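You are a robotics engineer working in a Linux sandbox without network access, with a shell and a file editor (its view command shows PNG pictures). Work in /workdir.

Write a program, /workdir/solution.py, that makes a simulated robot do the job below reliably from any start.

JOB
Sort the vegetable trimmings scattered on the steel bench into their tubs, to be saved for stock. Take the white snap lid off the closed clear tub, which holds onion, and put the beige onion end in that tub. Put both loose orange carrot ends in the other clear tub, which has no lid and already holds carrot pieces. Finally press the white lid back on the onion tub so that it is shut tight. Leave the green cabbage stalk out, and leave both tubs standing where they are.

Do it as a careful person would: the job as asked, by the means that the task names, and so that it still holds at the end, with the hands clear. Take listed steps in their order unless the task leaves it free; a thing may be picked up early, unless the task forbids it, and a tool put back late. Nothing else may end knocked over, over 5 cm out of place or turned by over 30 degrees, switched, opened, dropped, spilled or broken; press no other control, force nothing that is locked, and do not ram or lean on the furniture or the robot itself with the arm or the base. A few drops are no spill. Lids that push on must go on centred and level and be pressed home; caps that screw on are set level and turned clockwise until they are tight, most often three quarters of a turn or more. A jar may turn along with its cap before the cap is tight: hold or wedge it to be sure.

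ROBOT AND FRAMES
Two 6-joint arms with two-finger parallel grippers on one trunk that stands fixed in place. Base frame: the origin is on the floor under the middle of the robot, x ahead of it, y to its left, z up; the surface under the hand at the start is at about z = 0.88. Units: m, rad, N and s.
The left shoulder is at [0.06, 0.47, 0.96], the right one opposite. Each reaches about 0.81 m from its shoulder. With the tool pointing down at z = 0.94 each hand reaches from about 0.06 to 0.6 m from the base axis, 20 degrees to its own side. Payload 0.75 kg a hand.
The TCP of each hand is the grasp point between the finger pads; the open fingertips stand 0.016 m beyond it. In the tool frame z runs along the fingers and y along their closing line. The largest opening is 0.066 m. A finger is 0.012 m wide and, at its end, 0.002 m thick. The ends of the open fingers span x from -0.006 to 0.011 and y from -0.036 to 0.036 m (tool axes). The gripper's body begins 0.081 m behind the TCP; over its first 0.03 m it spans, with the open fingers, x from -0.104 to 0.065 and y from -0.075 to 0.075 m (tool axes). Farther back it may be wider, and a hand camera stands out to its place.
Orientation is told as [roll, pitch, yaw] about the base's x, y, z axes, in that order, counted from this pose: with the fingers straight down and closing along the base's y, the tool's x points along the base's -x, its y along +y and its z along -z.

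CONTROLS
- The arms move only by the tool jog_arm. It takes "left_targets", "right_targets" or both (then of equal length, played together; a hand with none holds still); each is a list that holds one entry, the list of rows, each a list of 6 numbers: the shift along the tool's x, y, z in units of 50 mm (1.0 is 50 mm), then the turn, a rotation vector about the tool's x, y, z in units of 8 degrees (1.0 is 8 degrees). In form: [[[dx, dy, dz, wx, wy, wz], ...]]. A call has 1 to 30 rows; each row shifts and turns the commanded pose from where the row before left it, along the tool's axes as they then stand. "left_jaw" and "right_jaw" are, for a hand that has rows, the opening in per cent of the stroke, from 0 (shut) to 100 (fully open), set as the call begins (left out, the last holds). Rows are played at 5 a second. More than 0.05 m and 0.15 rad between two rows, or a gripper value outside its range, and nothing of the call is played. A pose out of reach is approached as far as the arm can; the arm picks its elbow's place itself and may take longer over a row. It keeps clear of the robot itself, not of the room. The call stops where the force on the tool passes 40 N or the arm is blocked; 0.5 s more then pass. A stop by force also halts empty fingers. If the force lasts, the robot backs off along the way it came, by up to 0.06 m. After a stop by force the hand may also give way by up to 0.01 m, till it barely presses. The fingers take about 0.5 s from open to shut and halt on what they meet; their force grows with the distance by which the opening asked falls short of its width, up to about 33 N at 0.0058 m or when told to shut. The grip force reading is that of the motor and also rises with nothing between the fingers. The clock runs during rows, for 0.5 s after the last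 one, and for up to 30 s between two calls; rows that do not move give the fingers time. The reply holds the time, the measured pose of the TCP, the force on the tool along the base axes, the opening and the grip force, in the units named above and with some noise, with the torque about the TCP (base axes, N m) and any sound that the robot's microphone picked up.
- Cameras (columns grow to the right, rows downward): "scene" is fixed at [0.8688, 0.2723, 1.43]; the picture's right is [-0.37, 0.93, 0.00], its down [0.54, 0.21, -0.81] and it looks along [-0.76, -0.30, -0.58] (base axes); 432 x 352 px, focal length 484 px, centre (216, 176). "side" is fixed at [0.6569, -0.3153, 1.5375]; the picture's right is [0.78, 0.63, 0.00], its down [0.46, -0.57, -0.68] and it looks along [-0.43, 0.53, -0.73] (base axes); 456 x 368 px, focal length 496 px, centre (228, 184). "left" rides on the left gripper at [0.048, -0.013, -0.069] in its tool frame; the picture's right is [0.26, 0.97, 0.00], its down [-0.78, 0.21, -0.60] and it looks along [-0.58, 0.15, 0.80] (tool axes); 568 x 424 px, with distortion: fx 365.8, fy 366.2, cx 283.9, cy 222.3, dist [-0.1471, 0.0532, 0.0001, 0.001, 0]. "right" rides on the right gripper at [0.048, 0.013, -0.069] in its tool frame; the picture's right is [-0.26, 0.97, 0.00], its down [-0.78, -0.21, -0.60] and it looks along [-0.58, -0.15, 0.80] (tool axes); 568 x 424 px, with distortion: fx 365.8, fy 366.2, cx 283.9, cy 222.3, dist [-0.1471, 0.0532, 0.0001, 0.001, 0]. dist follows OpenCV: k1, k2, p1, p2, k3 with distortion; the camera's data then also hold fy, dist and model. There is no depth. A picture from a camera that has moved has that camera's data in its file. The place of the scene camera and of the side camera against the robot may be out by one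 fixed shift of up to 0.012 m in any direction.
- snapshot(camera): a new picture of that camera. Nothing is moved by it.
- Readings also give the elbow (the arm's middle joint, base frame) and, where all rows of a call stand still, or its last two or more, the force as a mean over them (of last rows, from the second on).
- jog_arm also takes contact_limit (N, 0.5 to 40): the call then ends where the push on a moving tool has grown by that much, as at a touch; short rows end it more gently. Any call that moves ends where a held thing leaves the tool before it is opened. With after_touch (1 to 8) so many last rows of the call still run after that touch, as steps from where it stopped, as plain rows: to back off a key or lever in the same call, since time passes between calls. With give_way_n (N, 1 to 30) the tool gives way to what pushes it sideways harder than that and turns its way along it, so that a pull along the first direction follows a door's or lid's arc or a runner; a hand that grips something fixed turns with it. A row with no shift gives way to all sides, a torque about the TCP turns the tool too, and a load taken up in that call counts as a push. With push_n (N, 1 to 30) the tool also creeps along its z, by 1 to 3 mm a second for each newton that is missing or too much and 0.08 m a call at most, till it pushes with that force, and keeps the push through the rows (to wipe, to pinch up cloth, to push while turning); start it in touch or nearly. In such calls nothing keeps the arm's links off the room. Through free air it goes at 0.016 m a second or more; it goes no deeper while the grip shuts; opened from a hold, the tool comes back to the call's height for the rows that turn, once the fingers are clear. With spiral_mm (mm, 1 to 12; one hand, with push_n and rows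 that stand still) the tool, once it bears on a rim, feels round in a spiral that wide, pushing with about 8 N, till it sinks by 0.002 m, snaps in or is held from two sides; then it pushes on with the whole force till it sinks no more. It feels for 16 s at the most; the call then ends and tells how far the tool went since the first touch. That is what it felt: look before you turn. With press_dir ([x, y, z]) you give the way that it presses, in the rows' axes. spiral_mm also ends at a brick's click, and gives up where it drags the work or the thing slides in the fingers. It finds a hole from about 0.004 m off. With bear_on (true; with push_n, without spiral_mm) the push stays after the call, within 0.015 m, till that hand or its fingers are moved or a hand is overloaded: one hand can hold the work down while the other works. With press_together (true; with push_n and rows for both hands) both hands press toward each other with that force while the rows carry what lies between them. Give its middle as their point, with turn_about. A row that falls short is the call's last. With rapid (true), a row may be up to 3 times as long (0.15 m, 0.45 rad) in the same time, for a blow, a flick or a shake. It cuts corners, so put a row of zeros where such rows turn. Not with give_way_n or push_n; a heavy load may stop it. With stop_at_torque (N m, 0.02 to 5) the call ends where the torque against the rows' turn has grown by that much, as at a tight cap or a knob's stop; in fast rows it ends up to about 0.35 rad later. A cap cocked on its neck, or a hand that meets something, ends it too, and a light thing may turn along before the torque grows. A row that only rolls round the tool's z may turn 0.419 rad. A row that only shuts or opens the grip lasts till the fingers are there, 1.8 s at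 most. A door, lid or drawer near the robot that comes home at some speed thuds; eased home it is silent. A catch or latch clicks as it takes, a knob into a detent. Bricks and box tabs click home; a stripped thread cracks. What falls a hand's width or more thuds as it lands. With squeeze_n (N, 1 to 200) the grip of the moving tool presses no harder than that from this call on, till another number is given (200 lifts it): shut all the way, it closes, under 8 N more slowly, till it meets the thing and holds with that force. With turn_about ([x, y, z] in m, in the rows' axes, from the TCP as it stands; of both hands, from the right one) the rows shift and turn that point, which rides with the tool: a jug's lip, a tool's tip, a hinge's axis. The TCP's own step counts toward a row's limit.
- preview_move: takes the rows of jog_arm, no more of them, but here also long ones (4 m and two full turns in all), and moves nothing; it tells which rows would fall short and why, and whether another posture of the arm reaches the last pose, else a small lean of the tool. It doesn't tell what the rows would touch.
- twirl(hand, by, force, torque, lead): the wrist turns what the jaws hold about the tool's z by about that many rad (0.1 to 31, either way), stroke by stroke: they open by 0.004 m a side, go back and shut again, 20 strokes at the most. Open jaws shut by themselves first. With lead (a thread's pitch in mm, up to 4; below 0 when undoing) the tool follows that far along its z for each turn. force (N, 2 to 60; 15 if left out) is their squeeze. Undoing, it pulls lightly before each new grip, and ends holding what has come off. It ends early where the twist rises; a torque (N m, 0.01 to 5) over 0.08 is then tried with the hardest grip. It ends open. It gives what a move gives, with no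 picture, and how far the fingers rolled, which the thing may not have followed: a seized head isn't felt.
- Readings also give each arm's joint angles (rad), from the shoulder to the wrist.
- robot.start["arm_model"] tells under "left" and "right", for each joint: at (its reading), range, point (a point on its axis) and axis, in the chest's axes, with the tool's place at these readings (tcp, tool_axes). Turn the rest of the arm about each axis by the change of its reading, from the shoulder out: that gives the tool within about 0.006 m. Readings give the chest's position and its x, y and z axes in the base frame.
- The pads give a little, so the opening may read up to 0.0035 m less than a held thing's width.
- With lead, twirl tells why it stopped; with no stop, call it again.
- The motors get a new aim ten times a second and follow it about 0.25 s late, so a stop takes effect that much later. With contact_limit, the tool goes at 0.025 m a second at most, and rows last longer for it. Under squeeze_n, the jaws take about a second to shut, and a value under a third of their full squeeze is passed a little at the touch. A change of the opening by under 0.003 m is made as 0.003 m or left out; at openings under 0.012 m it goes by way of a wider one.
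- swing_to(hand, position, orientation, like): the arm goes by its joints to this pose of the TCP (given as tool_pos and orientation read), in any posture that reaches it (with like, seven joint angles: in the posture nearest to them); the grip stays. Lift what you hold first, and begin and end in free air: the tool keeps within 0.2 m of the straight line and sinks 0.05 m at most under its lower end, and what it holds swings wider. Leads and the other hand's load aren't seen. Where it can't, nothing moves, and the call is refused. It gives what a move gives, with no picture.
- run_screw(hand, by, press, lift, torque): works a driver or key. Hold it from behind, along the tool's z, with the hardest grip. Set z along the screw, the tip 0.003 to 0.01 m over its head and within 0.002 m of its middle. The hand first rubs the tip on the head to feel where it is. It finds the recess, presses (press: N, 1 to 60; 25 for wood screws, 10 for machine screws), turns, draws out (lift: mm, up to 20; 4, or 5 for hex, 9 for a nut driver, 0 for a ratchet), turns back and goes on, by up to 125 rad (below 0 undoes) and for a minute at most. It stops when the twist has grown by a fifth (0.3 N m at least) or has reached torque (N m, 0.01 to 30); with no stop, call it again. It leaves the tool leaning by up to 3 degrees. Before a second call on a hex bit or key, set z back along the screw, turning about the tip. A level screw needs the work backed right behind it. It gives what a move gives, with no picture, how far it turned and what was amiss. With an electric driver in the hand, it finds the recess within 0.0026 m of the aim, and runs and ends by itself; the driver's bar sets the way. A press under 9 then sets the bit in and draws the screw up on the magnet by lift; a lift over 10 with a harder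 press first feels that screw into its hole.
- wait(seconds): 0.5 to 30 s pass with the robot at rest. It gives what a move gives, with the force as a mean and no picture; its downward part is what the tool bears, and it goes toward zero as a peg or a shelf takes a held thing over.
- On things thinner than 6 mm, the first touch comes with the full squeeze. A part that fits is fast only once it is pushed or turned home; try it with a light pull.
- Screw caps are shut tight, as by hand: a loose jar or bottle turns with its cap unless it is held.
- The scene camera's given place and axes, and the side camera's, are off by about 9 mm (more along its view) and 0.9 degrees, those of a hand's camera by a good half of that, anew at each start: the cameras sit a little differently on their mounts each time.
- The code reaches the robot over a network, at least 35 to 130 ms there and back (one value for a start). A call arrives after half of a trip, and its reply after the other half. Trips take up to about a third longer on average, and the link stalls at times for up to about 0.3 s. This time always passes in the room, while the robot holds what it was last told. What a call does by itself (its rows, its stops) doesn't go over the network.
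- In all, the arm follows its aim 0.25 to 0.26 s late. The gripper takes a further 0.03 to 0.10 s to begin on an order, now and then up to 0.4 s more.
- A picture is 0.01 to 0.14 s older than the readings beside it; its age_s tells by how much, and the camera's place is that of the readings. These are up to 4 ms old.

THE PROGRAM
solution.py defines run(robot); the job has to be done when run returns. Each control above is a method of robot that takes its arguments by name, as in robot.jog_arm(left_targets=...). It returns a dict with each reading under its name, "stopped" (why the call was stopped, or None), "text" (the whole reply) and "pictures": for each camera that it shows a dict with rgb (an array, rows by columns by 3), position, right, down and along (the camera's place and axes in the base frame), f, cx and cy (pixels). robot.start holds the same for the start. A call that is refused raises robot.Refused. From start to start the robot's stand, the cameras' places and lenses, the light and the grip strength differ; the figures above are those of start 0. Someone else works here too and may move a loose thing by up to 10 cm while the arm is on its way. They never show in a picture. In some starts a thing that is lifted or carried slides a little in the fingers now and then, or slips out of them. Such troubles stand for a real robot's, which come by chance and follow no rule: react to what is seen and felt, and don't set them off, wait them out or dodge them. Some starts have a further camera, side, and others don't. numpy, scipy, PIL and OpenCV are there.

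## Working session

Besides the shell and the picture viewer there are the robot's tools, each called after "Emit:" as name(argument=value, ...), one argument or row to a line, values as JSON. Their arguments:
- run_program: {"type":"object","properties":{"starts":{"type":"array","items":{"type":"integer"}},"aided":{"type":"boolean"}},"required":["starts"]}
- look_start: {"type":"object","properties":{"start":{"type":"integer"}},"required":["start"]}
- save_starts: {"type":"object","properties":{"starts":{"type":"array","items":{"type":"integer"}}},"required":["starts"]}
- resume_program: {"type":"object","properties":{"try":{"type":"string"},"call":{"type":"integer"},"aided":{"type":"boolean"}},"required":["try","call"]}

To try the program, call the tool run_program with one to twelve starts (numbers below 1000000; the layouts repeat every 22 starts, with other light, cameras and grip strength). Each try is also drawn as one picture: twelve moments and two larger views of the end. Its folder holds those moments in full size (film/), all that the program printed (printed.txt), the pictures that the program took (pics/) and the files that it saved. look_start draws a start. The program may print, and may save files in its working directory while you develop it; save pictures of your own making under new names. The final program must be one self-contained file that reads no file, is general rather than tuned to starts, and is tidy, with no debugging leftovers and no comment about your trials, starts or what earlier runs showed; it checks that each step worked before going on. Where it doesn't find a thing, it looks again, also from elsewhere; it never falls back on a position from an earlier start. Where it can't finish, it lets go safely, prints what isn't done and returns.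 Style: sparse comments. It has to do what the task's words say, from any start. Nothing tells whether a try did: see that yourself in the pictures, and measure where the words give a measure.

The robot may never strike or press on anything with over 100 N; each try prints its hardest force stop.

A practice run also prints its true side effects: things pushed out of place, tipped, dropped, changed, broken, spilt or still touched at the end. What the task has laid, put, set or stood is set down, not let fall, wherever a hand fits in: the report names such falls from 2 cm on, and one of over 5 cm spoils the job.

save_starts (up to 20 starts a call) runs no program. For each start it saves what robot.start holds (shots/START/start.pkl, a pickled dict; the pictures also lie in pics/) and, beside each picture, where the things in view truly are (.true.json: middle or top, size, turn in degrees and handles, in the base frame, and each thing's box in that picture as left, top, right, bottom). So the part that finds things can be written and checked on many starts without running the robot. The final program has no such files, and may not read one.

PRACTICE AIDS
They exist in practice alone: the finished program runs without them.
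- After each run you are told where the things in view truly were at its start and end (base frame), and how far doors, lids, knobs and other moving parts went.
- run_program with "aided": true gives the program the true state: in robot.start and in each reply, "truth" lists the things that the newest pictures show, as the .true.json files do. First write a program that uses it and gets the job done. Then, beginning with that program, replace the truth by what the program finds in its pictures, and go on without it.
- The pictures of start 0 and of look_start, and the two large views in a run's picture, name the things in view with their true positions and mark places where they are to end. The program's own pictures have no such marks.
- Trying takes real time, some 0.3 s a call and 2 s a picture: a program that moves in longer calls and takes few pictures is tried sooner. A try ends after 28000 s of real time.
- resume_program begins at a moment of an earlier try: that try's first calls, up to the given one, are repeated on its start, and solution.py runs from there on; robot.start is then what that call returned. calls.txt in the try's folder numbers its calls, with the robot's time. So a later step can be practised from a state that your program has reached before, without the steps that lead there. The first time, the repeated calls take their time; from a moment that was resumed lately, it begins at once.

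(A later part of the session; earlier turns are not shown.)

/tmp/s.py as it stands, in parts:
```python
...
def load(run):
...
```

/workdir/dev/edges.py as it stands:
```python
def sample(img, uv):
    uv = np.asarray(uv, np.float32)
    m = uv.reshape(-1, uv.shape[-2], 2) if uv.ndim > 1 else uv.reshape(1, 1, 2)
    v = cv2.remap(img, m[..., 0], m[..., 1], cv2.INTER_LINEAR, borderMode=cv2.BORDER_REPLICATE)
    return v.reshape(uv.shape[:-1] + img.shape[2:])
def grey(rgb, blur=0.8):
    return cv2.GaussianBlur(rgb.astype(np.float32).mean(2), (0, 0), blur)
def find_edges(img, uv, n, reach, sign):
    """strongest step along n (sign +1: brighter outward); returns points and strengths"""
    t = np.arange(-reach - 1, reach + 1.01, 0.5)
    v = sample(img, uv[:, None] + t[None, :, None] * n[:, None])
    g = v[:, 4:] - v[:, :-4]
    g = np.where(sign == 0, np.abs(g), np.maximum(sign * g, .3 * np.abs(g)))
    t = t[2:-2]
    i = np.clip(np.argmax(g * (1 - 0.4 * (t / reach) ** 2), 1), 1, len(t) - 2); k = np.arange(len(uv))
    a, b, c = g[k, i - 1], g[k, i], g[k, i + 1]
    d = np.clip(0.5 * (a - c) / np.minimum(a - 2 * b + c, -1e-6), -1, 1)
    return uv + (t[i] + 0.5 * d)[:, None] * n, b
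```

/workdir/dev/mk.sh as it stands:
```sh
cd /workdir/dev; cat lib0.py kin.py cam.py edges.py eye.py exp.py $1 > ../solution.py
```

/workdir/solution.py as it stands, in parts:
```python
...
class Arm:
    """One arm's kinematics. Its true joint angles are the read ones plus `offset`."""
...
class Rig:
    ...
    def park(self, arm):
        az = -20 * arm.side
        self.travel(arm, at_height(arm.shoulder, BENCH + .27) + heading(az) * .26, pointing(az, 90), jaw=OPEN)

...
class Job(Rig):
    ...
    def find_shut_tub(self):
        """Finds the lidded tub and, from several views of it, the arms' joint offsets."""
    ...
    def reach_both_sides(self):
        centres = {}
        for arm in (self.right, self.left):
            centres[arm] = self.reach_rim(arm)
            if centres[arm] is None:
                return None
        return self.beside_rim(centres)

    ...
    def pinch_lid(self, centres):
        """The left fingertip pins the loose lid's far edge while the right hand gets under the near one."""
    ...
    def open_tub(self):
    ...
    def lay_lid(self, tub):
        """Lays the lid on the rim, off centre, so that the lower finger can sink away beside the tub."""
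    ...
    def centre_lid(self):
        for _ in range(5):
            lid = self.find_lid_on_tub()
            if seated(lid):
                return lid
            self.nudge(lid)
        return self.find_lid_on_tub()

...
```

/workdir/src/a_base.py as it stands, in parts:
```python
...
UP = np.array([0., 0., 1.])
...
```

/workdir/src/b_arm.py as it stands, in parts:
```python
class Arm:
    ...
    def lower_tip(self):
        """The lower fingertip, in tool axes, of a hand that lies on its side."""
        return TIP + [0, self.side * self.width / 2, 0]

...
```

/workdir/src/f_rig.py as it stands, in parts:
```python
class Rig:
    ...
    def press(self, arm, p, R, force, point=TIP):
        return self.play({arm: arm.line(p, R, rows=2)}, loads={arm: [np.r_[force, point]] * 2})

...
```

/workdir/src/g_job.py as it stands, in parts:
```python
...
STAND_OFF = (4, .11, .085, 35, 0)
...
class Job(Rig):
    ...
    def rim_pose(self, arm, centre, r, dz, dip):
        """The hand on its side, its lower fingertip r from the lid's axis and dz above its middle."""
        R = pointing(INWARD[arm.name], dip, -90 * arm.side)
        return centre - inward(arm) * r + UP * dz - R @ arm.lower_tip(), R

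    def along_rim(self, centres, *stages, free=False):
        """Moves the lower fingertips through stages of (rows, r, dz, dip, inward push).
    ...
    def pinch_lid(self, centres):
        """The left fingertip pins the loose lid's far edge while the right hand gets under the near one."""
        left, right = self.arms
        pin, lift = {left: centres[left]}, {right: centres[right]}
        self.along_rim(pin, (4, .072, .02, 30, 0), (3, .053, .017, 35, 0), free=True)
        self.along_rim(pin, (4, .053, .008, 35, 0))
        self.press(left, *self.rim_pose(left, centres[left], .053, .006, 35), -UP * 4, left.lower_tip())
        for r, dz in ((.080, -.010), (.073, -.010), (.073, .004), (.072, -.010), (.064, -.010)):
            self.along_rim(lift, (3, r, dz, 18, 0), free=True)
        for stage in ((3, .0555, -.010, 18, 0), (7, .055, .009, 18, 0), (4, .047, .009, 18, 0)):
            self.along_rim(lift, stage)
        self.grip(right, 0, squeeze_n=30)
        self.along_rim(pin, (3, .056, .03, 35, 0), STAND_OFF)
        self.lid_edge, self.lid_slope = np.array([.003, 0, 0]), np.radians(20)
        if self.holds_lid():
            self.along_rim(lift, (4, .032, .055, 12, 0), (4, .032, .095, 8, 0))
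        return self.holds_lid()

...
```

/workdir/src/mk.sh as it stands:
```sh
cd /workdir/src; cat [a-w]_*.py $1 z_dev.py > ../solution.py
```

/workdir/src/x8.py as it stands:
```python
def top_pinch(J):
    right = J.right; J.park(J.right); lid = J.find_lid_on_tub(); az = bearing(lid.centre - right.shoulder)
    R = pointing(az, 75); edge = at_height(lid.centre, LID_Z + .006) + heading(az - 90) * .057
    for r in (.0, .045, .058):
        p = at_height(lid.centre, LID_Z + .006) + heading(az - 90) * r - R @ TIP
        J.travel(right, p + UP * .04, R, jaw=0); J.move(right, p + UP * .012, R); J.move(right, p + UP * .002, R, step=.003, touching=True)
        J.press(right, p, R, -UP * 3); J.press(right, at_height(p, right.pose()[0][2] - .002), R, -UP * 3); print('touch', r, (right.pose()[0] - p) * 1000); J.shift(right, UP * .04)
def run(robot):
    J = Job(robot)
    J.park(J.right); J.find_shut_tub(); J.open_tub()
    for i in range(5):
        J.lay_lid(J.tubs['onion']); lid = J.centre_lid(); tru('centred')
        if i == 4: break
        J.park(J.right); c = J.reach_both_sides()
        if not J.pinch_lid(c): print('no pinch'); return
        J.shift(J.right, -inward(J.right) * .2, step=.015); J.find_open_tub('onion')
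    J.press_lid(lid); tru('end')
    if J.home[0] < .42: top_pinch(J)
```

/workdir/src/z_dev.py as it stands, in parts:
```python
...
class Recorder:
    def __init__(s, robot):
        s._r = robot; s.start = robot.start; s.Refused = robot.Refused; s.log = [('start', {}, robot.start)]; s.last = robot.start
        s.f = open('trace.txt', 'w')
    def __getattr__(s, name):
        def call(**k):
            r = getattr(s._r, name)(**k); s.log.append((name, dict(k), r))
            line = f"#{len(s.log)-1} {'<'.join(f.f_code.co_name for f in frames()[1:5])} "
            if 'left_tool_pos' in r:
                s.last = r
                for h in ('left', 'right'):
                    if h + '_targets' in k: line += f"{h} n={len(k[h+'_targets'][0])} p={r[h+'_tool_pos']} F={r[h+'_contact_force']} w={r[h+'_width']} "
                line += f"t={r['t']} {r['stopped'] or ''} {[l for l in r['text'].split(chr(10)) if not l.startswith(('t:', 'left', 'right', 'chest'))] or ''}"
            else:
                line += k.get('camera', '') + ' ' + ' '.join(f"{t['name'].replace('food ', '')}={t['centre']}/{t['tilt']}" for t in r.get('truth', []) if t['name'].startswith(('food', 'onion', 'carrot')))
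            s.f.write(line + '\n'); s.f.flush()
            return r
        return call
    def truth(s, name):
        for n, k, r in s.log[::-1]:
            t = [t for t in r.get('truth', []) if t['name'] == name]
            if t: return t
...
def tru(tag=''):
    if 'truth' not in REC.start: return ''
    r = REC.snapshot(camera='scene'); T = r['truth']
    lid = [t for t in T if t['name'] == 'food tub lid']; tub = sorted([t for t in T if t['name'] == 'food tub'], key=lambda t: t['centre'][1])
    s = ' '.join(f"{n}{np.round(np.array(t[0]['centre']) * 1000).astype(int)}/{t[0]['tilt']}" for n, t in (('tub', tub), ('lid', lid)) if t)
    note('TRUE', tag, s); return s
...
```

```bash
cd /workdir; ls runs/035_start13 runs/035_start13/film; sed -n '120,140p' runs/035_start13/calls.txt | cut -c1-150; grep -l -i resume src/*.py /tmp/*.py; for s in 13 17 106; do grep -A1 -h "pinch_lid.*right n=3" runs/035_start$s/trace.txt | grep -B1 "0.0555\|0.064" | sed 's/array//g; s/  */ /g' | grep -v '^--' | paste - - | sed 's/along_rim<pinch_lid<[a-z_<]*//' | cut -c1-170; done
```

```text
runs/035_start13:
calls.txt
film
film.png
log.pkl
pics
printed.txt
solution.py
trace.txt

runs/035_start13/film:
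00_0s.png
01_19s.png
02_45s.png
03_67s.png
04_87s.png
05_100s.png
06_120s.png
07_139s.png
08_149s.png
09_181s.png
10_214s.png
11_242s.png
120 214.3 s jog_arm
121 214.4 s snapshot
122 217.1 s jog_arm
123 218.7 s jog_arm
124 218.8 s snapshot
125 219.8 s snapshot
126 224.4 s jog_arm
127 225.8 s jog_arm
128 226.9 s jog_arm
129 228.1 s jog_arm
130 229.3 s jog_arm
131 230.6 s jog_arm
132 231.8 s jog_arm
133 233.0 s jog_arm
134 234.3 s jog_arm
135 236.3 s jog_arm
136 237.8 s jog_arm
137 239.8 s jog_arm
138 241.9 s jog_arm
src/x0.py
src/x4.py
/tmp/l.py
#61  right n=3 p=[0.412, -0.0906, 0.9895] F=[-8.2, -5.4, 2.5] w=0.066 t=111.3 	 rim (3, 0.064, -0.01, 18, 0) [([64. , -1.7, -8.7])]
#62  right n=3 p=[0.4095, -0.0815, 0.9883] F=[-13.2, -7.7, 2.3] w=0.066 t=112.5 	 rim (3, 0.0555, -0.01, 18, 0) [([55. , -0.5, -9.9])]
#133  right n=3 p=[0.4103, -0.0914, 0.9875] F=[-14.0, -6.9, 1.4] w=0.0658 t=233.0 	 rim (3, 0.064, -0.01, 18, 0) [([ 63.4, -0.2, -10.3])]
#134  right n=3 p=[0.4119, -0.0878, 0.9866] F=[-11.9, -10.7, 0.3] w=0.066 t=234.3 	 rim (3, 0.0555, -0.01, 18, 0) [([ 60.3, -2.4, -11.4])]
#61  right n=3 p=[0.4226, -0.0411, 0.9895] F=[-11.8, -8.5, 2.6] w=0.0661 t=106.1 	 rim (3, 0.064, -0.01, 18, 0) [([63.9, -2.7, -7.5])]
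#62  right n=3 p=[0.4196, -0.0326, 0.9884] F=[-13.5, -9.7, 1.4] w=0.0661 t=107.3 	 rim (3, 0.0555, -0.01, 18, 0) [([54.9, -0.8, -8.6])]
#133  right n=3 p=[0.422, -0.0438, 0.9904] F=[-13.3, -9.7, 1.8] w=0.0661 t=220.4 	 rim (3, 0.064, -0.01, 18, 0) [([65.1, -2. , -6.8])]
#134  right n=3 p=[0.4181, -0.0349, 0.9868] F=[-10.2, -9.0, 1.9] w=0.0661 t=221.5 	 rim (3, 0.0555, -0.01, 18, 0) [([ 55.5, 0.5, -10.3])]
#205  right n=3 p=[0.4226, -0.0473, 0.9862] F=[-12.6, -9.6, 0.8] w=0.0661 t=335.5 	 rim (3, 0.064, -0.01, 18, 0) [([ 65.3, -1.8, -10.9])]
#206  right n=3 p=[0.4193, -0.0391, 0.9853] F=[-12.5, -9.5, 2.0] w=0.0661 t=336.6 	 rim (3, 0.0555, -0.01, 18, 0) [([ 56.7, 0.1, -11.8])]
#295  right n=3 p=[0.42, -0.0534, 0.9849] F=[-12.1, -9.6, 0.8] w=0.0661 t=487.1 	 rim (3, 0.064, -0.01, 18, 0) [([ 64.6, 0.5, -11.7])]
#296  right n=3 p=[0.4192, -0.0446, 0.9862] F=[-12.8, -7.9, 1.0] w=0.0661 t=488.3 	 rim (3, 0.0555, -0.01, 18, 0) [([ 55.5, -0.5, -10.4])]
 rim (3, 0.08, -0.01, 18, 0) [([ 80.6, 1.7, -15. ])]	#364  right n=3 p=[0.4243, -0.0645, 0.9898] F=[3.1, 0.4, -8.0] w=0.0661 t=607.0 
 rim (3, 0.073, -0.01, 18, 0) [([73.3, -1.9, -7.2])]	#365  right n=3 p=[0.4201, -0.0648, 1.0004] F=[6.3, 3.3, -8.1] w=0.0661 t=608.2 
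#367  right n=3 p=[0.4224, -0.0563, 0.9863] F=[-13.0, -8.3, 2.3] w=0.0661 t=610.5 	 rim (3, 0.064, -0.01, 18, 0) [([ 64.8, -1. , -10.6])]
#368  right n=3 p=[0.4216, -0.0506, 0.9865] F=[-11.8, -12.0, 2.5] w=0.0661 t=611.8 	 rim (3, 0.0555, -0.01, 18, 0) [([ 59.1, -1.5, -10.5])]
#61  right n=3 p=[0.4649, -0.091, 0.9924] F=[-13.3, -8.0, 1.6] w=0.0659 t=111.0 	 rim (3, 0.064, -0.01, 18, 0) [([63.6, -1.4, -9.2])]
#62  right n=3 p=[0.4624, -0.0836, 0.9912] F=[-17.0, -9.4, 0.4] w=0.0659 t=112.2 	 rim (3, 0.0555, -0.01, 18, 0) [([ 55.8, -0.1, -10.4])]
#151  right n=3 p=[0.4609, -0.096, 0.9914] F=[4.1, -0.2, 4.5] w=0.0659 t=266.5 	 rim (3, 0.064, -0.01, 18, 0) [([ 64.9, 0.6, -10. ])]
#152  right n=3 p=[0.4606, -0.0857, 0.9939] F=[-15.5, -8.8, 1.0] w=0.0659 t=267.8 	 rim (3, 0.0555, -0.01, 18, 0) [([54.7, -0.9, -7.4])]
#223  right n=3 p=[0.4641, -0.0981, 0.9931] F=[-15.6, -8.2, 1.2] w=0.0659 t=389.1 	 rim (3, 0.064, -0.01, 18, 0) [([64.3, -1.9, -8.6])]
#224  right n=3 p=[0.4607, -0.0896, 0.9925] F=[-12.6, -7.1, 1.5] w=0.0659 t=390.3 	 rim (3, 0.0555, -0.01, 18, 0) [([55.5, -0.2, -9.2])]
#295  right n=3 p=[0.4619, -0.1006, 0.9924] F=[-15.5, -8.4, -1.0] w=0.0659 t=515.3 	 rim (3, 0.064, -0.01, 18, 0) [([64.3, -0.3, -9.2])]
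#296  right n=3 p=[0.4603, -0.0925, 0.9923] F=[-11.9, -6.9, 0.9] w=0.0659 t=516.5 	 rim (3, 0.0555, -0.01, 18, 0) [([55.9, -0.3, -9.3])]
#367  right n=3 p=[0.4635, -0.1017, 0.9917] F=[-16.1, -7.9, 2.2] w=0.0659 t=648.9 	 rim (3, 0.064, -0.01, 18, 0) [([ 64.5, -1.4, -10.2])]
#368  right n=3 p=[0.4635, -0.0954, 0.9908] F=[-15.4, -10.7, -0.4] w=0.0659 t=650.2 	 rim (3, 0.0555, -0.01, 18, 0) [([ 58.6, -2.3, -11.1])]
```

```bash
cd /workdir/src; cat x0.py x4.py; cat /tmp/l.py | head -30; cat /tmp/s.py | head -20; diff <(cat [a-w]_*.py x8.py z_dev.py) ../runs/035_start13/solution.py && echo same
```

```text
import glob
def resumed(robot, run):
    d = glob.glob(f'/workdir/runs/{run}')[0]; log = pickle.load(open(d + '/log.pkl', 'rb')); S = pickle.load(open(d + '/state.pkl', 'rb'))
    robot.start = log[0][2]; J = Job(robot)
    for a, s in zip(J.arms, S['arms']): a.__dict__.update(s)
    return J, dict(zip(J.arms, S['c']))
def run(robot):
    J, centres = resumed(robot, '026_start1')
    D0, D1 = 8, 28
    for r, dz in ((.064, -.010), (.056, -.010)):
        J.both_to_rim(centres, r, dz, D0, touching=r < .06)
    J.sounds = ''
    for push in (9, 12, 15, 18, 21):
        J.both_to_rim(centres, .056, .001, D0, touching=True)
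        J.both_to_rim(centres, .056, .001, D0, touching=True)
        J.both_to_rim(centres, J.tip_radius(centres), .001, D0, 3, push); a = tru()
        ok = J.both_to_rim(centres, J.tip_radius(centres), .001, D1, 3, push); b = tru()
        print(push, 'pop' in J.sounds, a, '->', b)
        for share, dz, dip in ((.3, -.005, 20), (0, -.008, D0)):
            J.both_to_rim(centres, J.tip_radius(centres), dz, dip, 3, push * share)
        if 'pop' in J.sounds: break
    J.both_to_rim(centres, .066, -.008, 14)
    print('end', tru())
import numpy as np, cv2, pickle, time
from scipy.spatial.transform import Rotation as Rot
from scipy.optimize import least_squares
np.set_printoptions(precision=4, suppress=True, linewidth=200)
R0 = np.diag([-1., 1., -1.])
UP = np.array([0, 0, 1.])
def unit(v):
    v = np.asarray(v, float); return v / np.linalg.norm(v)
def rotv(v): return Rot.from_rotvec(np.asarray(v, float)).as_matrix()
def logr(R): return Rot.from_matrix(R).as_rotvec()
def from_rpy(o): return Rot.from_euler('xyz', o).as_matrix() @ R0
def to_rpy(R): return Rot.from_matrix(R @ R0).as_euler('xyz')
def aim(az, dip, roll=0.):
    """tool z along azimuth az, dip below level (deg); roll 0: fingers close level, camera below/behind"""
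    a, d = np.radians(az), np.radians(dip)
    z = np.array([np.cos(a) * np.cos(d), np.sin(a) * np.cos(d), -np.sin(d)])
    y = np.array([-np.sin(a), np.cos(a), 0])
    R = np.column_stack([np.cross(y, z), y, z])
    return R @ rotv([0, 0, np.radians(roll)])
class Bot:
    def __init__(s, robot):
        s.r = robot; s.last = robot.start; s.log = [('start', {}, robot.start)]
        s.cmd = {h: s.pose(h) for h in ('left', 'right')}
    def pose(s, h):
        return np.array(s.last[h + '_tool_pos']), from_rpy(s.last[h + '_orientation'])
    def call(s, name, **k):
        r = getattr(s.r, name)(**k)
        s.log.append((name, k, r))
        if 'left_tool_pos' in r: s.last = r
        return r
import glob, pickle, sys
exec(''.join(open(f).read() for f in sorted(glob.glob('/workdir/src/[a-w]_*.py'))))
np.set_printoptions(precision=4, suppress=True, linewidth=200)
def note(*a): print('     ', *[np.round(x, 4) if isinstance(x, (float, np.ndarray)) else x for x in a])
def load(run):
    L = pickle.load(open(glob.glob(f'/workdir/runs/{run}/log.pkl')[0], 'rb')); st = L[0][2]
    arms = {n: Arm(st, n) for n in ('left', 'right')}; V = []; T = {}
    for n in arms: v = View(st['pictures'][n], arms[n]); v.truth = st.get('truth', []); v.call = 0; V.append(v)
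    for i, (name, k, r) in enumerate(L[1:], 1):
        if 'left_tool_pos' in r:
            for a in arms.values(): a.take_readings(r)
        elif k.get('camera') in arms:
            v = View(r['pictures'][k['camera']], arms[k['camera']]); v.truth = r.get('truth', []); v.call = i; v.width = arms[k['camera']].width; V.append(v)
    return arms, V
def truth(V, name):
    for v in V:
        t = [np.array(t['centre']) for t in v.truth if t['name'] == name]
        if t: return t
def sheet(ims, cols, scale=1., out='/tmp/v.png'):
    ims = [cv2.resize(i, None, fx=scale, fy=scale, interpolation=cv2.INTER_AREA if scale < 1 else cv2.INTER_CUBIC) for i in ims]
same
```

```bash
cd /workdir/src; python3 - <<'E'
s=open('z_dev.py').read()
s=s.replace("""        s.f = open('trace.txt', 'w')
""","""        s.f = open('trace.txt', 'w'); s.old = []
        if 'REPLAY' in globals():
            s.old = pickle.load(open(f'/workdir/runs/{REPLAY[0]}/log.pkl', 'rb'))[:REPLAY[1] + 1]
            s.start = s.last = s.old[0][2]; s.log = [s.old[0]]
""")
s=s.replace("""            r = getattr(s._r, name)(**k); s.log.append((name, dict(k), r))
""","""            live = len(s.log) >= len(s.old)
            if not live: assert s.old[len(s.log)][0] == name, (len(s.log), name)
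            r = getattr(s._r, name)(**k) if live else s.old[len(s.log)][2]; s.log.append((name, dict(k), r))
""")
s=s.replace("""            s.f.write(line + '\\n'); s.f.flush()
""","""            s.f.write(line + '\\n'); s.f.flush()
            if live and name == 'jog_arm' and globals().get('WATCH'):
                tru('auto')
                if WATCH is not True: s.snapshot(camera=WATCH)
""")
open('z_dev.py','w').write(s)
E
cat > x9.py <<'E'
REPLAY = ('035_start13', 125); WATCH = 'right'
def run(robot):
    J = Job(robot)
    J.park(J.right); J.find_shut_tub(); J.open_tub()
    J.lay_lid(J.tubs['onion']); lid = J.centre_lid(); tru('centred')
    J.park(J.right); c = J.reach_both_sides()
    print(c.values())
    print(J.pinch_lid(c))
E
sh mk.sh x9.py; python3 -c "import ast;ast.parse(open('../solution.py').read())"
```

```text
(no output)
```

Emit:
resume_program(
  try="035_start13",
  call=125,
  aided=true,
)

```text
start 13: the program ran to its end; ended at 273 s after 39 calls; force stops 0; side effects: none; picture: runs/036_start13/film.png
truly, at the start (base frame, m): food tub middle [0.4, -0.02, 0.921], turned 90.0 degrees; onion end middle [0.299, 0.059, 0.89], turned 90.0 degrees; carrot end middle [0.302, 0.153, 0.889], turned 91.0 degrees; food tub middle [0.4, 0.24, 0.921], turned 90.0 degrees; carrot end middle [0.405, 0.11, 0.888], turned 91.0 degrees; food tub lid middle [0.4, -0.02, 0.961], turned 90.0 degrees; ramekin middle [0.36, -0.16, 0.9], turned 90.0 degrees; peeled onion half middle [0.374, -0.02, 0.895], turned 90.0 degrees; peeled onion half middle [0.413, 0.002, 0.895], turned 90.0 degrees; old carrot piece middle [0.387, 0.238, 0.892], turned 101.0 degrees; old carrot piece middle [0.419, 0.246, 0.893], turned 101.0 degrees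; cabbage stalk middle [0.321, 0.36, 0.89], turned 90.0 degrees; fork middle [0.577, 0.205, 0.885], turned 178.0 degrees; table spoon middle [0.573, 0.25, 0.885], turned -179.0 degrees; fork middle [0.587, 0.295, 0.885], turned -177.0 degrees; table spoon middle [0.571, 0.34, 0.885], turned -177.0 degrees
truly, at the end (base frame, m): food tub middle [0.397, -0.031, 0.921], turned 89.0 degrees; onion end middle [0.299, 0.059, 0.89], turned 90.0 degrees; carrot end middle [0.302, 0.153, 0.889], turned 91.0 degrees; food tub middle [0.4, 0.24, 0.921], turned 90.0 degrees; carrot end middle [0.405, 0.11, 0.888], turned 91.0 degrees; food tub lid middle [0.389, 0.004, 0.964], turned 88.0 degrees; peeled onion half middle [0.409, -0.053, 0.895], turned 88.0 degrees; peeled onion half middle [0.373, -0.031, 0.895], turned 96.0 degrees; peeled onion half middle [0.409, -0.011, 0.895], turned 84.0 degrees; ramekin middle [0.36, -0.16, 0.9], turned 90.0 degrees; old carrot piece middle [0.387, 0.238, 0.892], turned 101.0 degrees; old carrot piece middle [0.419, 0.246, 0.893], turned 101.0 degrees; dinner plate middle [0.6, -0.26, 0.892], turned 90.0 degrees; fork middle [0.577, 0.205, 0.885], turned 178.0 degrees; table spoon middle [0.573, 0.25, 0.885], turned -179.0 degrees; water glass middle [0.675, 0.122, 0.938], turned 90.0 degrees
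dict_values([array([ 0.389 , -0.0237,  0.962 ]), array([ 0.3898, -0.023 ,  0.9619])])
False
```

```bash
cd /workdir; sed -n '/^#125 /,$p' runs/036_start13/trace.txt | grep -v '^#[0-9]* [a-z_<]* \(scene\|right\) *tub' | sed 's/array//g; s/  */ /g' | cut -c1-170 | grep -v "scene"
```

```text
#125 beside_rim<reach_both_sides<run<run left tub=[0.396, -0.024, 0.921]/0 onion end=[0.299, 0.059, 0.89]/9 carrot end=[0.302, 0.153, 0.889]/15 tub=[0.4, 0.24, 0.921]/0 c
 near [(([ 0.4, -0.2, -0.1]), np.float64(1.0), ([0.4, 0.4])), (([ 1. , 0.6, -0.1]), np.float64(0.95), ([0.3, 1.2]))]
#126 along_rim<pinch_lid<run<run left n=7 p=[0.3897, 0.0257, 1.0149] F=[-10.3, 11.8, -1.8] w=0.066 t=251.8 
 TRUE auto tub[396 -24 921]/0 lid[396 -23 962]/0
 rim (3, 0.053, 0.017, 35, 0) [([52.9, -1.7, 15.8])]
#129 along_rim<pinch_lid<run<run left n=4 p=[0.3912, 0.0271, 1.0058] F=[2.2, 0.3, 6.6] w=0.066 t=253.6 
 TRUE auto tub[396 -24 921]/0 lid[396 -24 964]/3
 rim (4, 0.053, 0.008, 35, 0) [([54.7, 0.7, 6.7])]
#132 press<pinch_lid<run<run left n=2 p=[0.3906, 0.0274, 1.0031] F=[2.0, -0.3, 11.3] w=0.0654 t=254.9 
 TRUE auto tub[396 -24 921]/0 lid[395 -22 977]/17
#135 along_rim<pinch_lid<run<run right n=3 p=[0.4137, -0.1076, 0.9849] F=[0.3, 0.6, -8.5] w=0.0658 t=256.4 
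 TRUE auto tub[396 -29 921]/0 lid[391 1 994]/54
 rim (3, 0.08, -0.01, 18, 0) [([ 79.6, -0.3, -12.7])]
#138 along_rim<pinch_lid<run<run right n=3 p=[0.4124, -0.1016, 0.9881] F=[4.1, 0.3, -8.0] w=0.0658 t=257.9 
 TRUE auto tub[396 -30 921]/0 lid[391 1 993]/54
 rim (3, 0.073, -0.01, 18, 0) [([73.8, -0.7, -9.7])]
#141 along_rim<pinch_lid<run<run right n=3 p=[0.4108, -0.1014, 1.0015] F=[0.2, 0.6, -9.0] w=0.0658 t=259.4 
 TRUE auto tub[396 -30 921]/0 lid[391 1 993]/53
 rim (3, 0.073, 0.004, 18, 0) [([73.3, 0.8, 3.6])]
#144 along_rim<pinch_lid<run<run right n=3 p=[0.4092, -0.0992, 0.9866] F=[2.8, -0.2, 5.1] w=0.0658 t=260.9 
 TRUE auto tub[396 -30 921]/0 lid[391 1 992]/53
 rim (3, 0.072, -0.01, 18, 0) [([ 70.9, 2.2, -11.1])]
#147 along_rim<pinch_lid<run<run right n=3 p=[0.411, -0.0923, 0.9873] F=[-12.0, -8.1, 1.3] w=0.0658 t=262.4 
 TRUE auto tub[396 -30 921]/0 lid[391 1 992]/53
 rim (3, 0.064, -0.01, 18, 0) [([ 64.4, -0.5, -10.5])]
#150 along_rim<pinch_lid<run<run right n=3 p=[0.4132, -0.0878, 0.9856] F=[-6.0, -9.4, 1.4] w=0.066 t=263.9 
 TRUE auto tub[396 -30 921]/0 lid[391 2 991]/53
 rim (3, 0.0555, -0.01, 18, 0) [([ 60.5, -3.7, -12.4])]
#153 along_rim<pinch_lid<run<run right n=7 p=[0.408, -0.0837, 1.0032] F=[0.0, 1.3, -9.1] w=0.0658 t=266.2 
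 TRUE auto tub[397 -30 921]/0 lid[391 2 990]/53
 rim (7, 0.055, 0.009, 18, 0) [([56., 1., 5.])]
#156 along_rim<pinch_lid<run<run right n=4 p=[0.4087, -0.0754, 1.0083] F=[-12.7, -8.5, 1.9] w=0.0658 t=267.9 
 TRUE auto tub[397 -31 921]/0 lid[391 2 990]/53
 rim (4, 0.047, 0.009, 18, 0) [([47.6, -1.5, 10.1])]
#159 grip<pinch_lid<run<run right n=5 p=[0.4092, -0.0749, 1.0079] F=[-10.2, -6.6, 0.3] w=0.0 t=270.2 
 TRUE auto tub[397 -31 921]/0 lid[391 2 989]/53
#162 along_rim<pinch_lid<run<run left n=7 p=[0.3793, 0.0804, 1.0873] F=[12.6, -11.0, -0.1] w=0.066 t=272.5 
 TRUE auto tub[397 -31 921]/0 lid[389 4 964]/9
 rim (4, 0.11, 0.085, 35, 0) [([109.2, -1.3, 87.5])]
```

```bash
cd /workdir/src; python3 - <<'E'
s=open('g_job.py').read()
old=s[s.index("        self.along_rim(pin, (4, .072, .02, 30, 0)"):s.index("        for r, dz in ((.080, -.010)")]
new="""        self.along_rim(pin, (4, .072, .02, 30, 0), (4, .046, .017, 38, 0), free=True)
        self.along_rim(pin, (4, .045, .008, 38, 0))
        self.press(left, *self.rim_pose(left, centres[left], .045, .006, 38), -UP * 4, left.lower_tip())
"""
s=s.replace(old,new).replace("self.along_rim(pin, (3, .056, .03, 35, 0), STAND_OFF)","self.along_rim(pin, (3, .05, .03, 38, 0), STAND_OFF)")
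s=s.replace("pins the loose lid's far edge while the right hand gets under the near one.","pins the loose lid inside the far rim while the right hand gets under the near edge.")
open('g_job.py','w').write(s)
E
sed -i "s/WATCH = 'right'/WATCH = True/" x9.py; sh mk.sh x9.py
```

```text
(no output)
```

Emit:
resume_program(
  try="035_start13",
  call=125,
  aided=true,
)

```text
start 13: the program ran to its end; ended at 274 s after 28 calls; force stops 0; side effects: onion tub/cap is still touched; picture: runs/037_start13/film.png
truly, at the start (base frame, m): food tub middle [0.4, -0.02, 0.921], turned 90.0 degrees; onion end middle [0.299, 0.059, 0.89], turned 90.0 degrees; carrot end middle [0.302, 0.153, 0.889], turned 91.0 degrees; food tub middle [0.4, 0.24, 0.921], turned 90.0 degrees; carrot end middle [0.405, 0.11, 0.888], turned 91.0 degrees; food tub lid middle [0.4, -0.02, 0.961], turned 90.0 degrees; ramekin middle [0.36, -0.16, 0.9], turned 90.0 degrees; peeled onion half middle [0.374, -0.02, 0.895], turned 90.0 degrees; peeled onion half middle [0.413, 0.002, 0.895], turned 90.0 degrees; old carrot piece middle [0.387, 0.238, 0.892], turned 101.0 degrees; old carrot piece middle [0.419, 0.246, 0.893], turned 101.0 degrees; cabbage stalk middle [0.321, 0.36, 0.89], turned 90.0 degrees; fork middle [0.577, 0.205, 0.885], turned 178.0 degrees; table spoon middle [0.573, 0.25, 0.885], turned -179.0 degrees; fork middle [0.587, 0.295, 0.885], turned -177.0 degrees; table spoon middle [0.571, 0.34, 0.885], turned -177.0 degrees
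truly, at the end (base frame, m): food tub middle [0.398, -0.028, 0.921], turned 89.0 degrees; onion end middle [0.299, 0.059, 0.89], turned 90.0 degrees; carrot end middle [0.302, 0.153, 0.889], turned 91.0 degrees; food tub middle [0.4, 0.24, 0.921], turned 90.0 degrees; carrot end middle [0.405, 0.11, 0.888], turned 91.0 degrees; food tub lid middle [0.393, -0.016, 1.04], turned 89.0 degrees; peeled onion half middle [0.41, -0.05, 0.895], turned 89.0 degrees; peeled onion half middle [0.374, -0.028, 0.895], turned 96.0 degrees; peeled onion half middle [0.409, -0.009, 0.895], turned 85.0 degrees; ramekin middle [0.36, -0.16, 0.9], turned 90.0 degrees; old carrot piece middle [0.387, 0.238, 0.892], turned 101.0 degrees; old carrot piece middle [0.419, 0.246, 0.893], turned 101.0 degrees; fork middle [0.577, 0.205, 0.885], turned 178.0 degrees; table spoon middle [0.573, 0.25, 0.885], turned -179.0 degrees; dinner plate middle [0.6, -0.26, 0.892], turned 90.0 degrees; cabbage stalk middle [0.321, 0.36, 0.89], turned 90.0 degrees
dict_values([array([ 0.389 , -0.0237,  0.962 ]), array([ 0.3898, -0.023 ,  0.9619])])
True
```

```bash
cd /workdir; cat > /tmp/after.sh <<'E'
sed -n "/^#$2 /,\$p" /workdir/runs/$1/trace.txt | grep -v '^#[0-9]* [a-z_<>]* \(scene\|right\|left\) \+[a-z ]*=\[' | sed 's/array//g; s/np.float64//g; s/  */ /g' | cut -c1-${3:-170} | grep -v " scene"
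E
sh /tmp/after.sh 037_start13 125
```

```text
 near [(([ 0.4, -0.2, -0.1]), (1.0), ([0.4, 0.4])), (([ 1. , 0.6, -0.1]), (0.95), ([0.3, 1.2]))]
#126 along_rim<pinch_lid<run<run left n=8 p=[0.4077, 0.0284, 1.0174] F=[-10.5, 11.5, -2.3] w=0.066 t=252.1 
 TRUE auto tub[396 -24 921]/0 lid[396 -23 962]/0
 rim (4, 0.046, 0.017, 38, 0) [([55.3, 17.8, 17.4])]
#128 along_rim<pinch_lid<run<run left n=4 p=[0.3944, 0.0164, 1.0066] F=[-11.8, 10.7, -0.1] w=0.066 t=253.7 
 TRUE auto tub[396 -24 921]/0 lid[396 -23 962]/0
 rim (4, 0.045, 0.008, 38, 0) [([45.9, 2.7, 7.2])]
#130 press<pinch_lid<run<run left n=2 p=[0.3936, 0.0153, 1.0048] F=[0.1, -0.9, 8.9] w=0.0655 t=254.8 
 TRUE auto tub[396 -24 921]/0 lid[396 -24 963]/3
#132 along_rim<pinch_lid<run<run right n=3 p=[0.414, -0.1084, 0.9854] F=[0.6, 0.0, -9.1] w=0.0658 t=256.2 
 TRUE auto tub[396 -24 921]/0 lid[396 -24 963]/2
 rim (3, 0.08, -0.01, 18, 0) [([ 80.6, -0.7, -12.3])]
#134 along_rim<pinch_lid<run<run right n=3 p=[0.4124, -0.1014, 0.9876] F=[0.5, -1.8, -8.1] w=0.0658 t=257.8 
 TRUE auto tub[396 -24 921]/0 lid[396 -24 963]/2
 rim (3, 0.073, -0.01, 18, 0) [([ 73.6, -0.5, -10.2])]
#136 along_rim<pinch_lid<run<run right n=3 p=[0.411, -0.1011, 1.0011] F=[1.0, -0.1, -8.8] w=0.0658 t=259.1 
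 TRUE auto tub[396 -24 921]/0 lid[396 -24 963]/2
 rim (3, 0.073, 0.004, 18, 0) [([73. , 0.7, 3.2])]
#138 along_rim<pinch_lid<run<run right n=3 p=[0.4102, -0.0991, 0.9867] F=[2.2, -0.5, 4.8] w=0.0658 t=260.6 
 TRUE auto tub[396 -24 921]/0 lid[396 -24 963]/2
 rim (3, 0.072, -0.01, 18, 0) [([ 70.8, 1.2, -11. ])]
#140 along_rim<pinch_lid<run<run right n=3 p=[0.4105, -0.092, 0.9874] F=[-12.7, -7.9, 1.2] w=0.0658 t=261.9 
 TRUE auto tub[396 -24 921]/0 lid[396 -24 963]/2
 rim (3, 0.064, -0.01, 18, 0) [([ 64. , -0.4, -10.4])]
#142 along_rim<pinch_lid<run<run right n=3 p=[0.4094, -0.0843, 0.9876] F=[-7.5, -5.9, 1.2] w=0.0658 t=263.3 
 TRUE auto tub[396 -24 921]/0 lid[396 -24 963]/2
 rim (3, 0.0555, -0.01, 18, 0) [([ 56.3, -0.6, -10.3])]
#144 along_rim<pinch_lid<run<run right n=7 p=[0.4088, -0.0837, 1.0039] F=[1.0, -0.5, -10.4] w=0.066 t=265.5 
 TRUE auto tub[396 -24 921]/0 lid[396 -24 967]/7
 rim (7, 0.055, 0.009, 18, 0) [([55.8, 0.1, 5.7])]
#146 along_rim<pinch_lid<run<run right n=4 p=[0.4081, -0.0764, 1.0054] F=[-11.9, -7.8, 1.4] w=0.066 t=267.1 
 TRUE auto tub[396 -24 921]/0 lid[396 -24 969]/9
 rim (4, 0.047, 0.009, 18, 0) [([48.6, -0.4, 7.1])]
#148 grip<pinch_lid<run<run right n=5 p=[0.4084, -0.0752, 1.0064] F=[-9.9, -7.0, 0.5] w=0.0068 t=269.2 
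 TRUE auto tub[397 -27 921]/0 lid[396 -21 982]/24
#150 along_rim<pinch_lid<run<run left n=7 p=[0.3728, 0.0845, 1.0863] F=[11.9, -11.4, 1.5] w=0.066 t=271.4 
 TRUE auto tub[397 -27 921]/0 lid[396 -21 983]/24
 rim (4, 0.11, 0.085, 35, 0) [([115.2, -6.1, 86.5])]
#152 along_rim<pinch_lid<run<run right n=8 p=[0.4055, -0.071, 1.0605] F=[0.0, 1.3, -7.9] w=0.0062 t=273.8 
 TRUE auto tub[398 -28 921]/0 lid[ 393 -16 1040]/21
 rim (4, 0.032, 0.095, 8, 0) [([32.4, 1. , 93.2])]
```

```bash
cd /workdir; python3 - <<'E'
import pickle,numpy as np
for run in ('037_start13','036_start13'):
    L=pickle.load(open(f'runs/{run}/log.pkl','rb'))
    for i,(n,k,r) in enumerate(L):
        if n=='jog_arm' and 122<=i<=132 and 'left_targets' in k:
            print(run,i,r['t'],r['left_joint angles'],r['right_joint angles'],r['stopped'])
            if i==126: print(np.round(k['left_targets'][0],2)); print([l for l in r['text'].split('\n') if not l.startswith(('left_','right_','chest'))])
E
```

```text
037_start13 122 217.1 [0.663, 0.25, 0.0, 2.025, 1.983, 0.75, -0.794] [0.436, 0.407, 0.0, 1.777, 1.517, 1.194, -0.595] None
037_start13 123 218.7 [0.665, 0.26, 0.0, 2.025, 1.998, 0.766, -0.817] [0.436, 0.408, 0.0, 1.777, 1.525, 1.196, -0.607] None
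037_start13 126 252.1 [0.78, 0.25, 0.0, 1.644, 0.77, 0.52, 0.492] [0.436, 0.414, 0.0, 1.778, 1.527, 1.197, -0.607] None
[[-0.07 -0.59 -0.16 -0.25 -0.25  0.16]
 [-0.07 -0.15 -0.03 -0.52 -0.12  0.  ]
 [-0.07 -0.15 -0.04 -0.51 -0.12 -0.  ]
 [-0.07 -0.14 -0.05 -0.51 -0.12 -0.01]
 [-0.04  0.28  0.39 -0.47  0.05 -0.15]
 [-0.01 -0.07  0.13 -0.24 -0.03 -0.  ]
 [-0.02 -0.08  0.13 -0.24 -0.05 -0.01]
 [-0.02 -0.08  0.13 -0.24 -0.05 -0.01]]
['t: 252.1', "left joints allow a turn about the tool's z of: [3.491, -2.443]"]
037_start13 128 253.7 [0.782, 0.288, 0.0, 1.627, 0.883, 0.592, 0.33] [0.436, 0.414, 0.0, 1.778, 1.527, 1.197, -0.607] None
037_start13 130 254.8 [0.782, 0.293, 0.0, 1.628, 0.906, 0.593, 0.316] [0.436, 0.414, 0.0, 1.778, 1.527, 1.197, -0.607] None
036_start13 122 217.1 [0.663, 0.25, 0.0, 2.025, 1.983, 0.75, -0.794] [0.436, 0.407, 0.0, 1.777, 1.517, 1.194, -0.595] None
036_start13 123 218.7 [0.665, 0.26, 0.0, 2.025, 1.998, 0.766, -0.817] [0.436, 0.408, 0.0, 1.777, 1.525, 1.196, -0.607] None
036_start13 126 251.8 [0.761, 0.244, 0.0, 1.7, 1.045, 0.579, 0.199] [0.436, 0.414, 0.0, 1.778, 1.527, 1.197, -0.607] None
[[-0.04 -0.59 -0.12 -0.21 -0.13  0.13]
 [-0.02 -0.16 -0.   -0.48  0.01  0.  ]
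 [-0.01 -0.16 -0.01 -0.47  0.01  0.01]
 [-0.01 -0.16 -0.01 -0.47  0.02  0.01]
 [-0.    0.3   0.38 -0.42  0.11 -0.15]
 [ 0.02 -0.06  0.14 -0.2   0.03  0.01]
 [ 0.01 -0.07  0.14 -0.2   0.01  0.  ]]
['t: 251.8', "left joints allow a turn about the tool's z of: [3.142, -2.793]"]
036_start13 129 253.6 [0.763, 0.255, 0.0, 1.705, 1.026, 0.567, 0.192] [0.436, 0.414, 0.0, 1.778, 1.527, 1.197, -0.607] None
036_start13 132 254.9 [0.763, 0.257, 0.0, 1.712, 1.033, 0.564, 0.178] [0.436, 0.414, 0.0, 1.778, 1.527, 1.197, -0.607] None
```

```bash
mkdir -p /tmp/off && cd /tmp/off && cat > o.py <<'E'
src=open('/workdir/runs/037_start13/solution.py').read().replace("REPLAY = ('035_start13', 125)","REPLAY = ('035_start13', 125)")
exec(src)
import pickle
L=pickle.load(open('/workdir/runs/037_start13/log.pkl','rb'))
class R:
    start=None; Refused=KeyError; i=125
    def __getattr__(s,n):
        def call(**k):
            R.i+=1; return L[R.i][2]
        return call
ot=Arm.take_readings
def tr(self,reply):
    ot(self,reply)
    if hasattr(self,'command') and self.name=='left' and 120<len(REC.log)<136: print(len(REC.log)-1,'cmd',self.command.round(3),'read-cmd',((self.read-self.command)*1000).round(0),'lag',(self.lag*1000).round(0).T.tolist())
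Arm.take_readings=tr
run(R())
E
time python3 o.py
```

```text
120 cmd [ 0.66   0.213  1.959  1.734  0.759 -0.527] read-cmd [ -21.  -39.   63.  137.  -26. -141.] lag [[-16.0, -4.0, 76.0, 125.0, -24.0, -146.0], [-18.0, -42.0, 66.0, 136.0, -24.0, -143.0]]
122 cmd [ 0.685  0.291  1.949  1.845  0.784 -0.657] read-cmd [ -21.  -42.   77.  138.  -34. -138.] lag [[-19.0, -1.0, 73.0, 127.0, -27.0, -141.0], [-21.0, -39.0, 63.0, 137.0, -26.0, -138.0]]
123 cmd [ 0.685  0.301  1.947  1.853  0.795 -0.671] read-cmd [ -19.  -42.   78.  147.  -30. -146.] lag [[-19.0, -1.0, 77.0, 127.0, -27.0, -138.0], [-21.0, -42.0, 63.0, 138.0, -34.0, -138.0]]
dict_values([array([ 0.389 , -0.0237,  0.962 ]), array([ 0.3898, -0.023 ,  0.9619])])
127 cmd [0.805 0.315 1.542 0.744 0.635 0.507] read-cmd [ -24.  -65.  103.   23. -115.  -14.] lag [[-19.0, -1.0, 78.0, 127.0, -27.0, -146.0], [-21.0, -42.0, 63.0, 147.0, -30.0, -138.0]]
129 cmd [0.809 0.35  1.53  0.855 0.703 0.357] read-cmd [ -26.  -62.   98.   28. -112.  -28.] lag [[-22.0, -24.0, 103.0, 23.0, -112.0, -21.0], [-24.0, -65.0, 89.0, 43.0, -115.0, -14.0]]
131 cmd [0.809 0.359 1.555 0.857 0.699 0.356] read-cmd [ -27.  -66.   75.   50. -106.  -42.] lag [[-22.0, -24.0, 103.0, 23.0, -112.0, -21.0], [-24.0, -65.0, 89.0, 43.0, -115.0, -14.0]]
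133 cmd [0.809 0.359 1.555 0.857 0.699 0.356] read-cmd [ -28.  -65.   75.   54. -105.  -43.] lag [[-22.0, -24.0, 103.0, 23.0, -112.0, -21.0], [-24.0, -65.0, 89.0, 43.0, -115.0, -14.0]]
True
real	0m43.921s
user	0m48.281s
sys	0m1.851s
```

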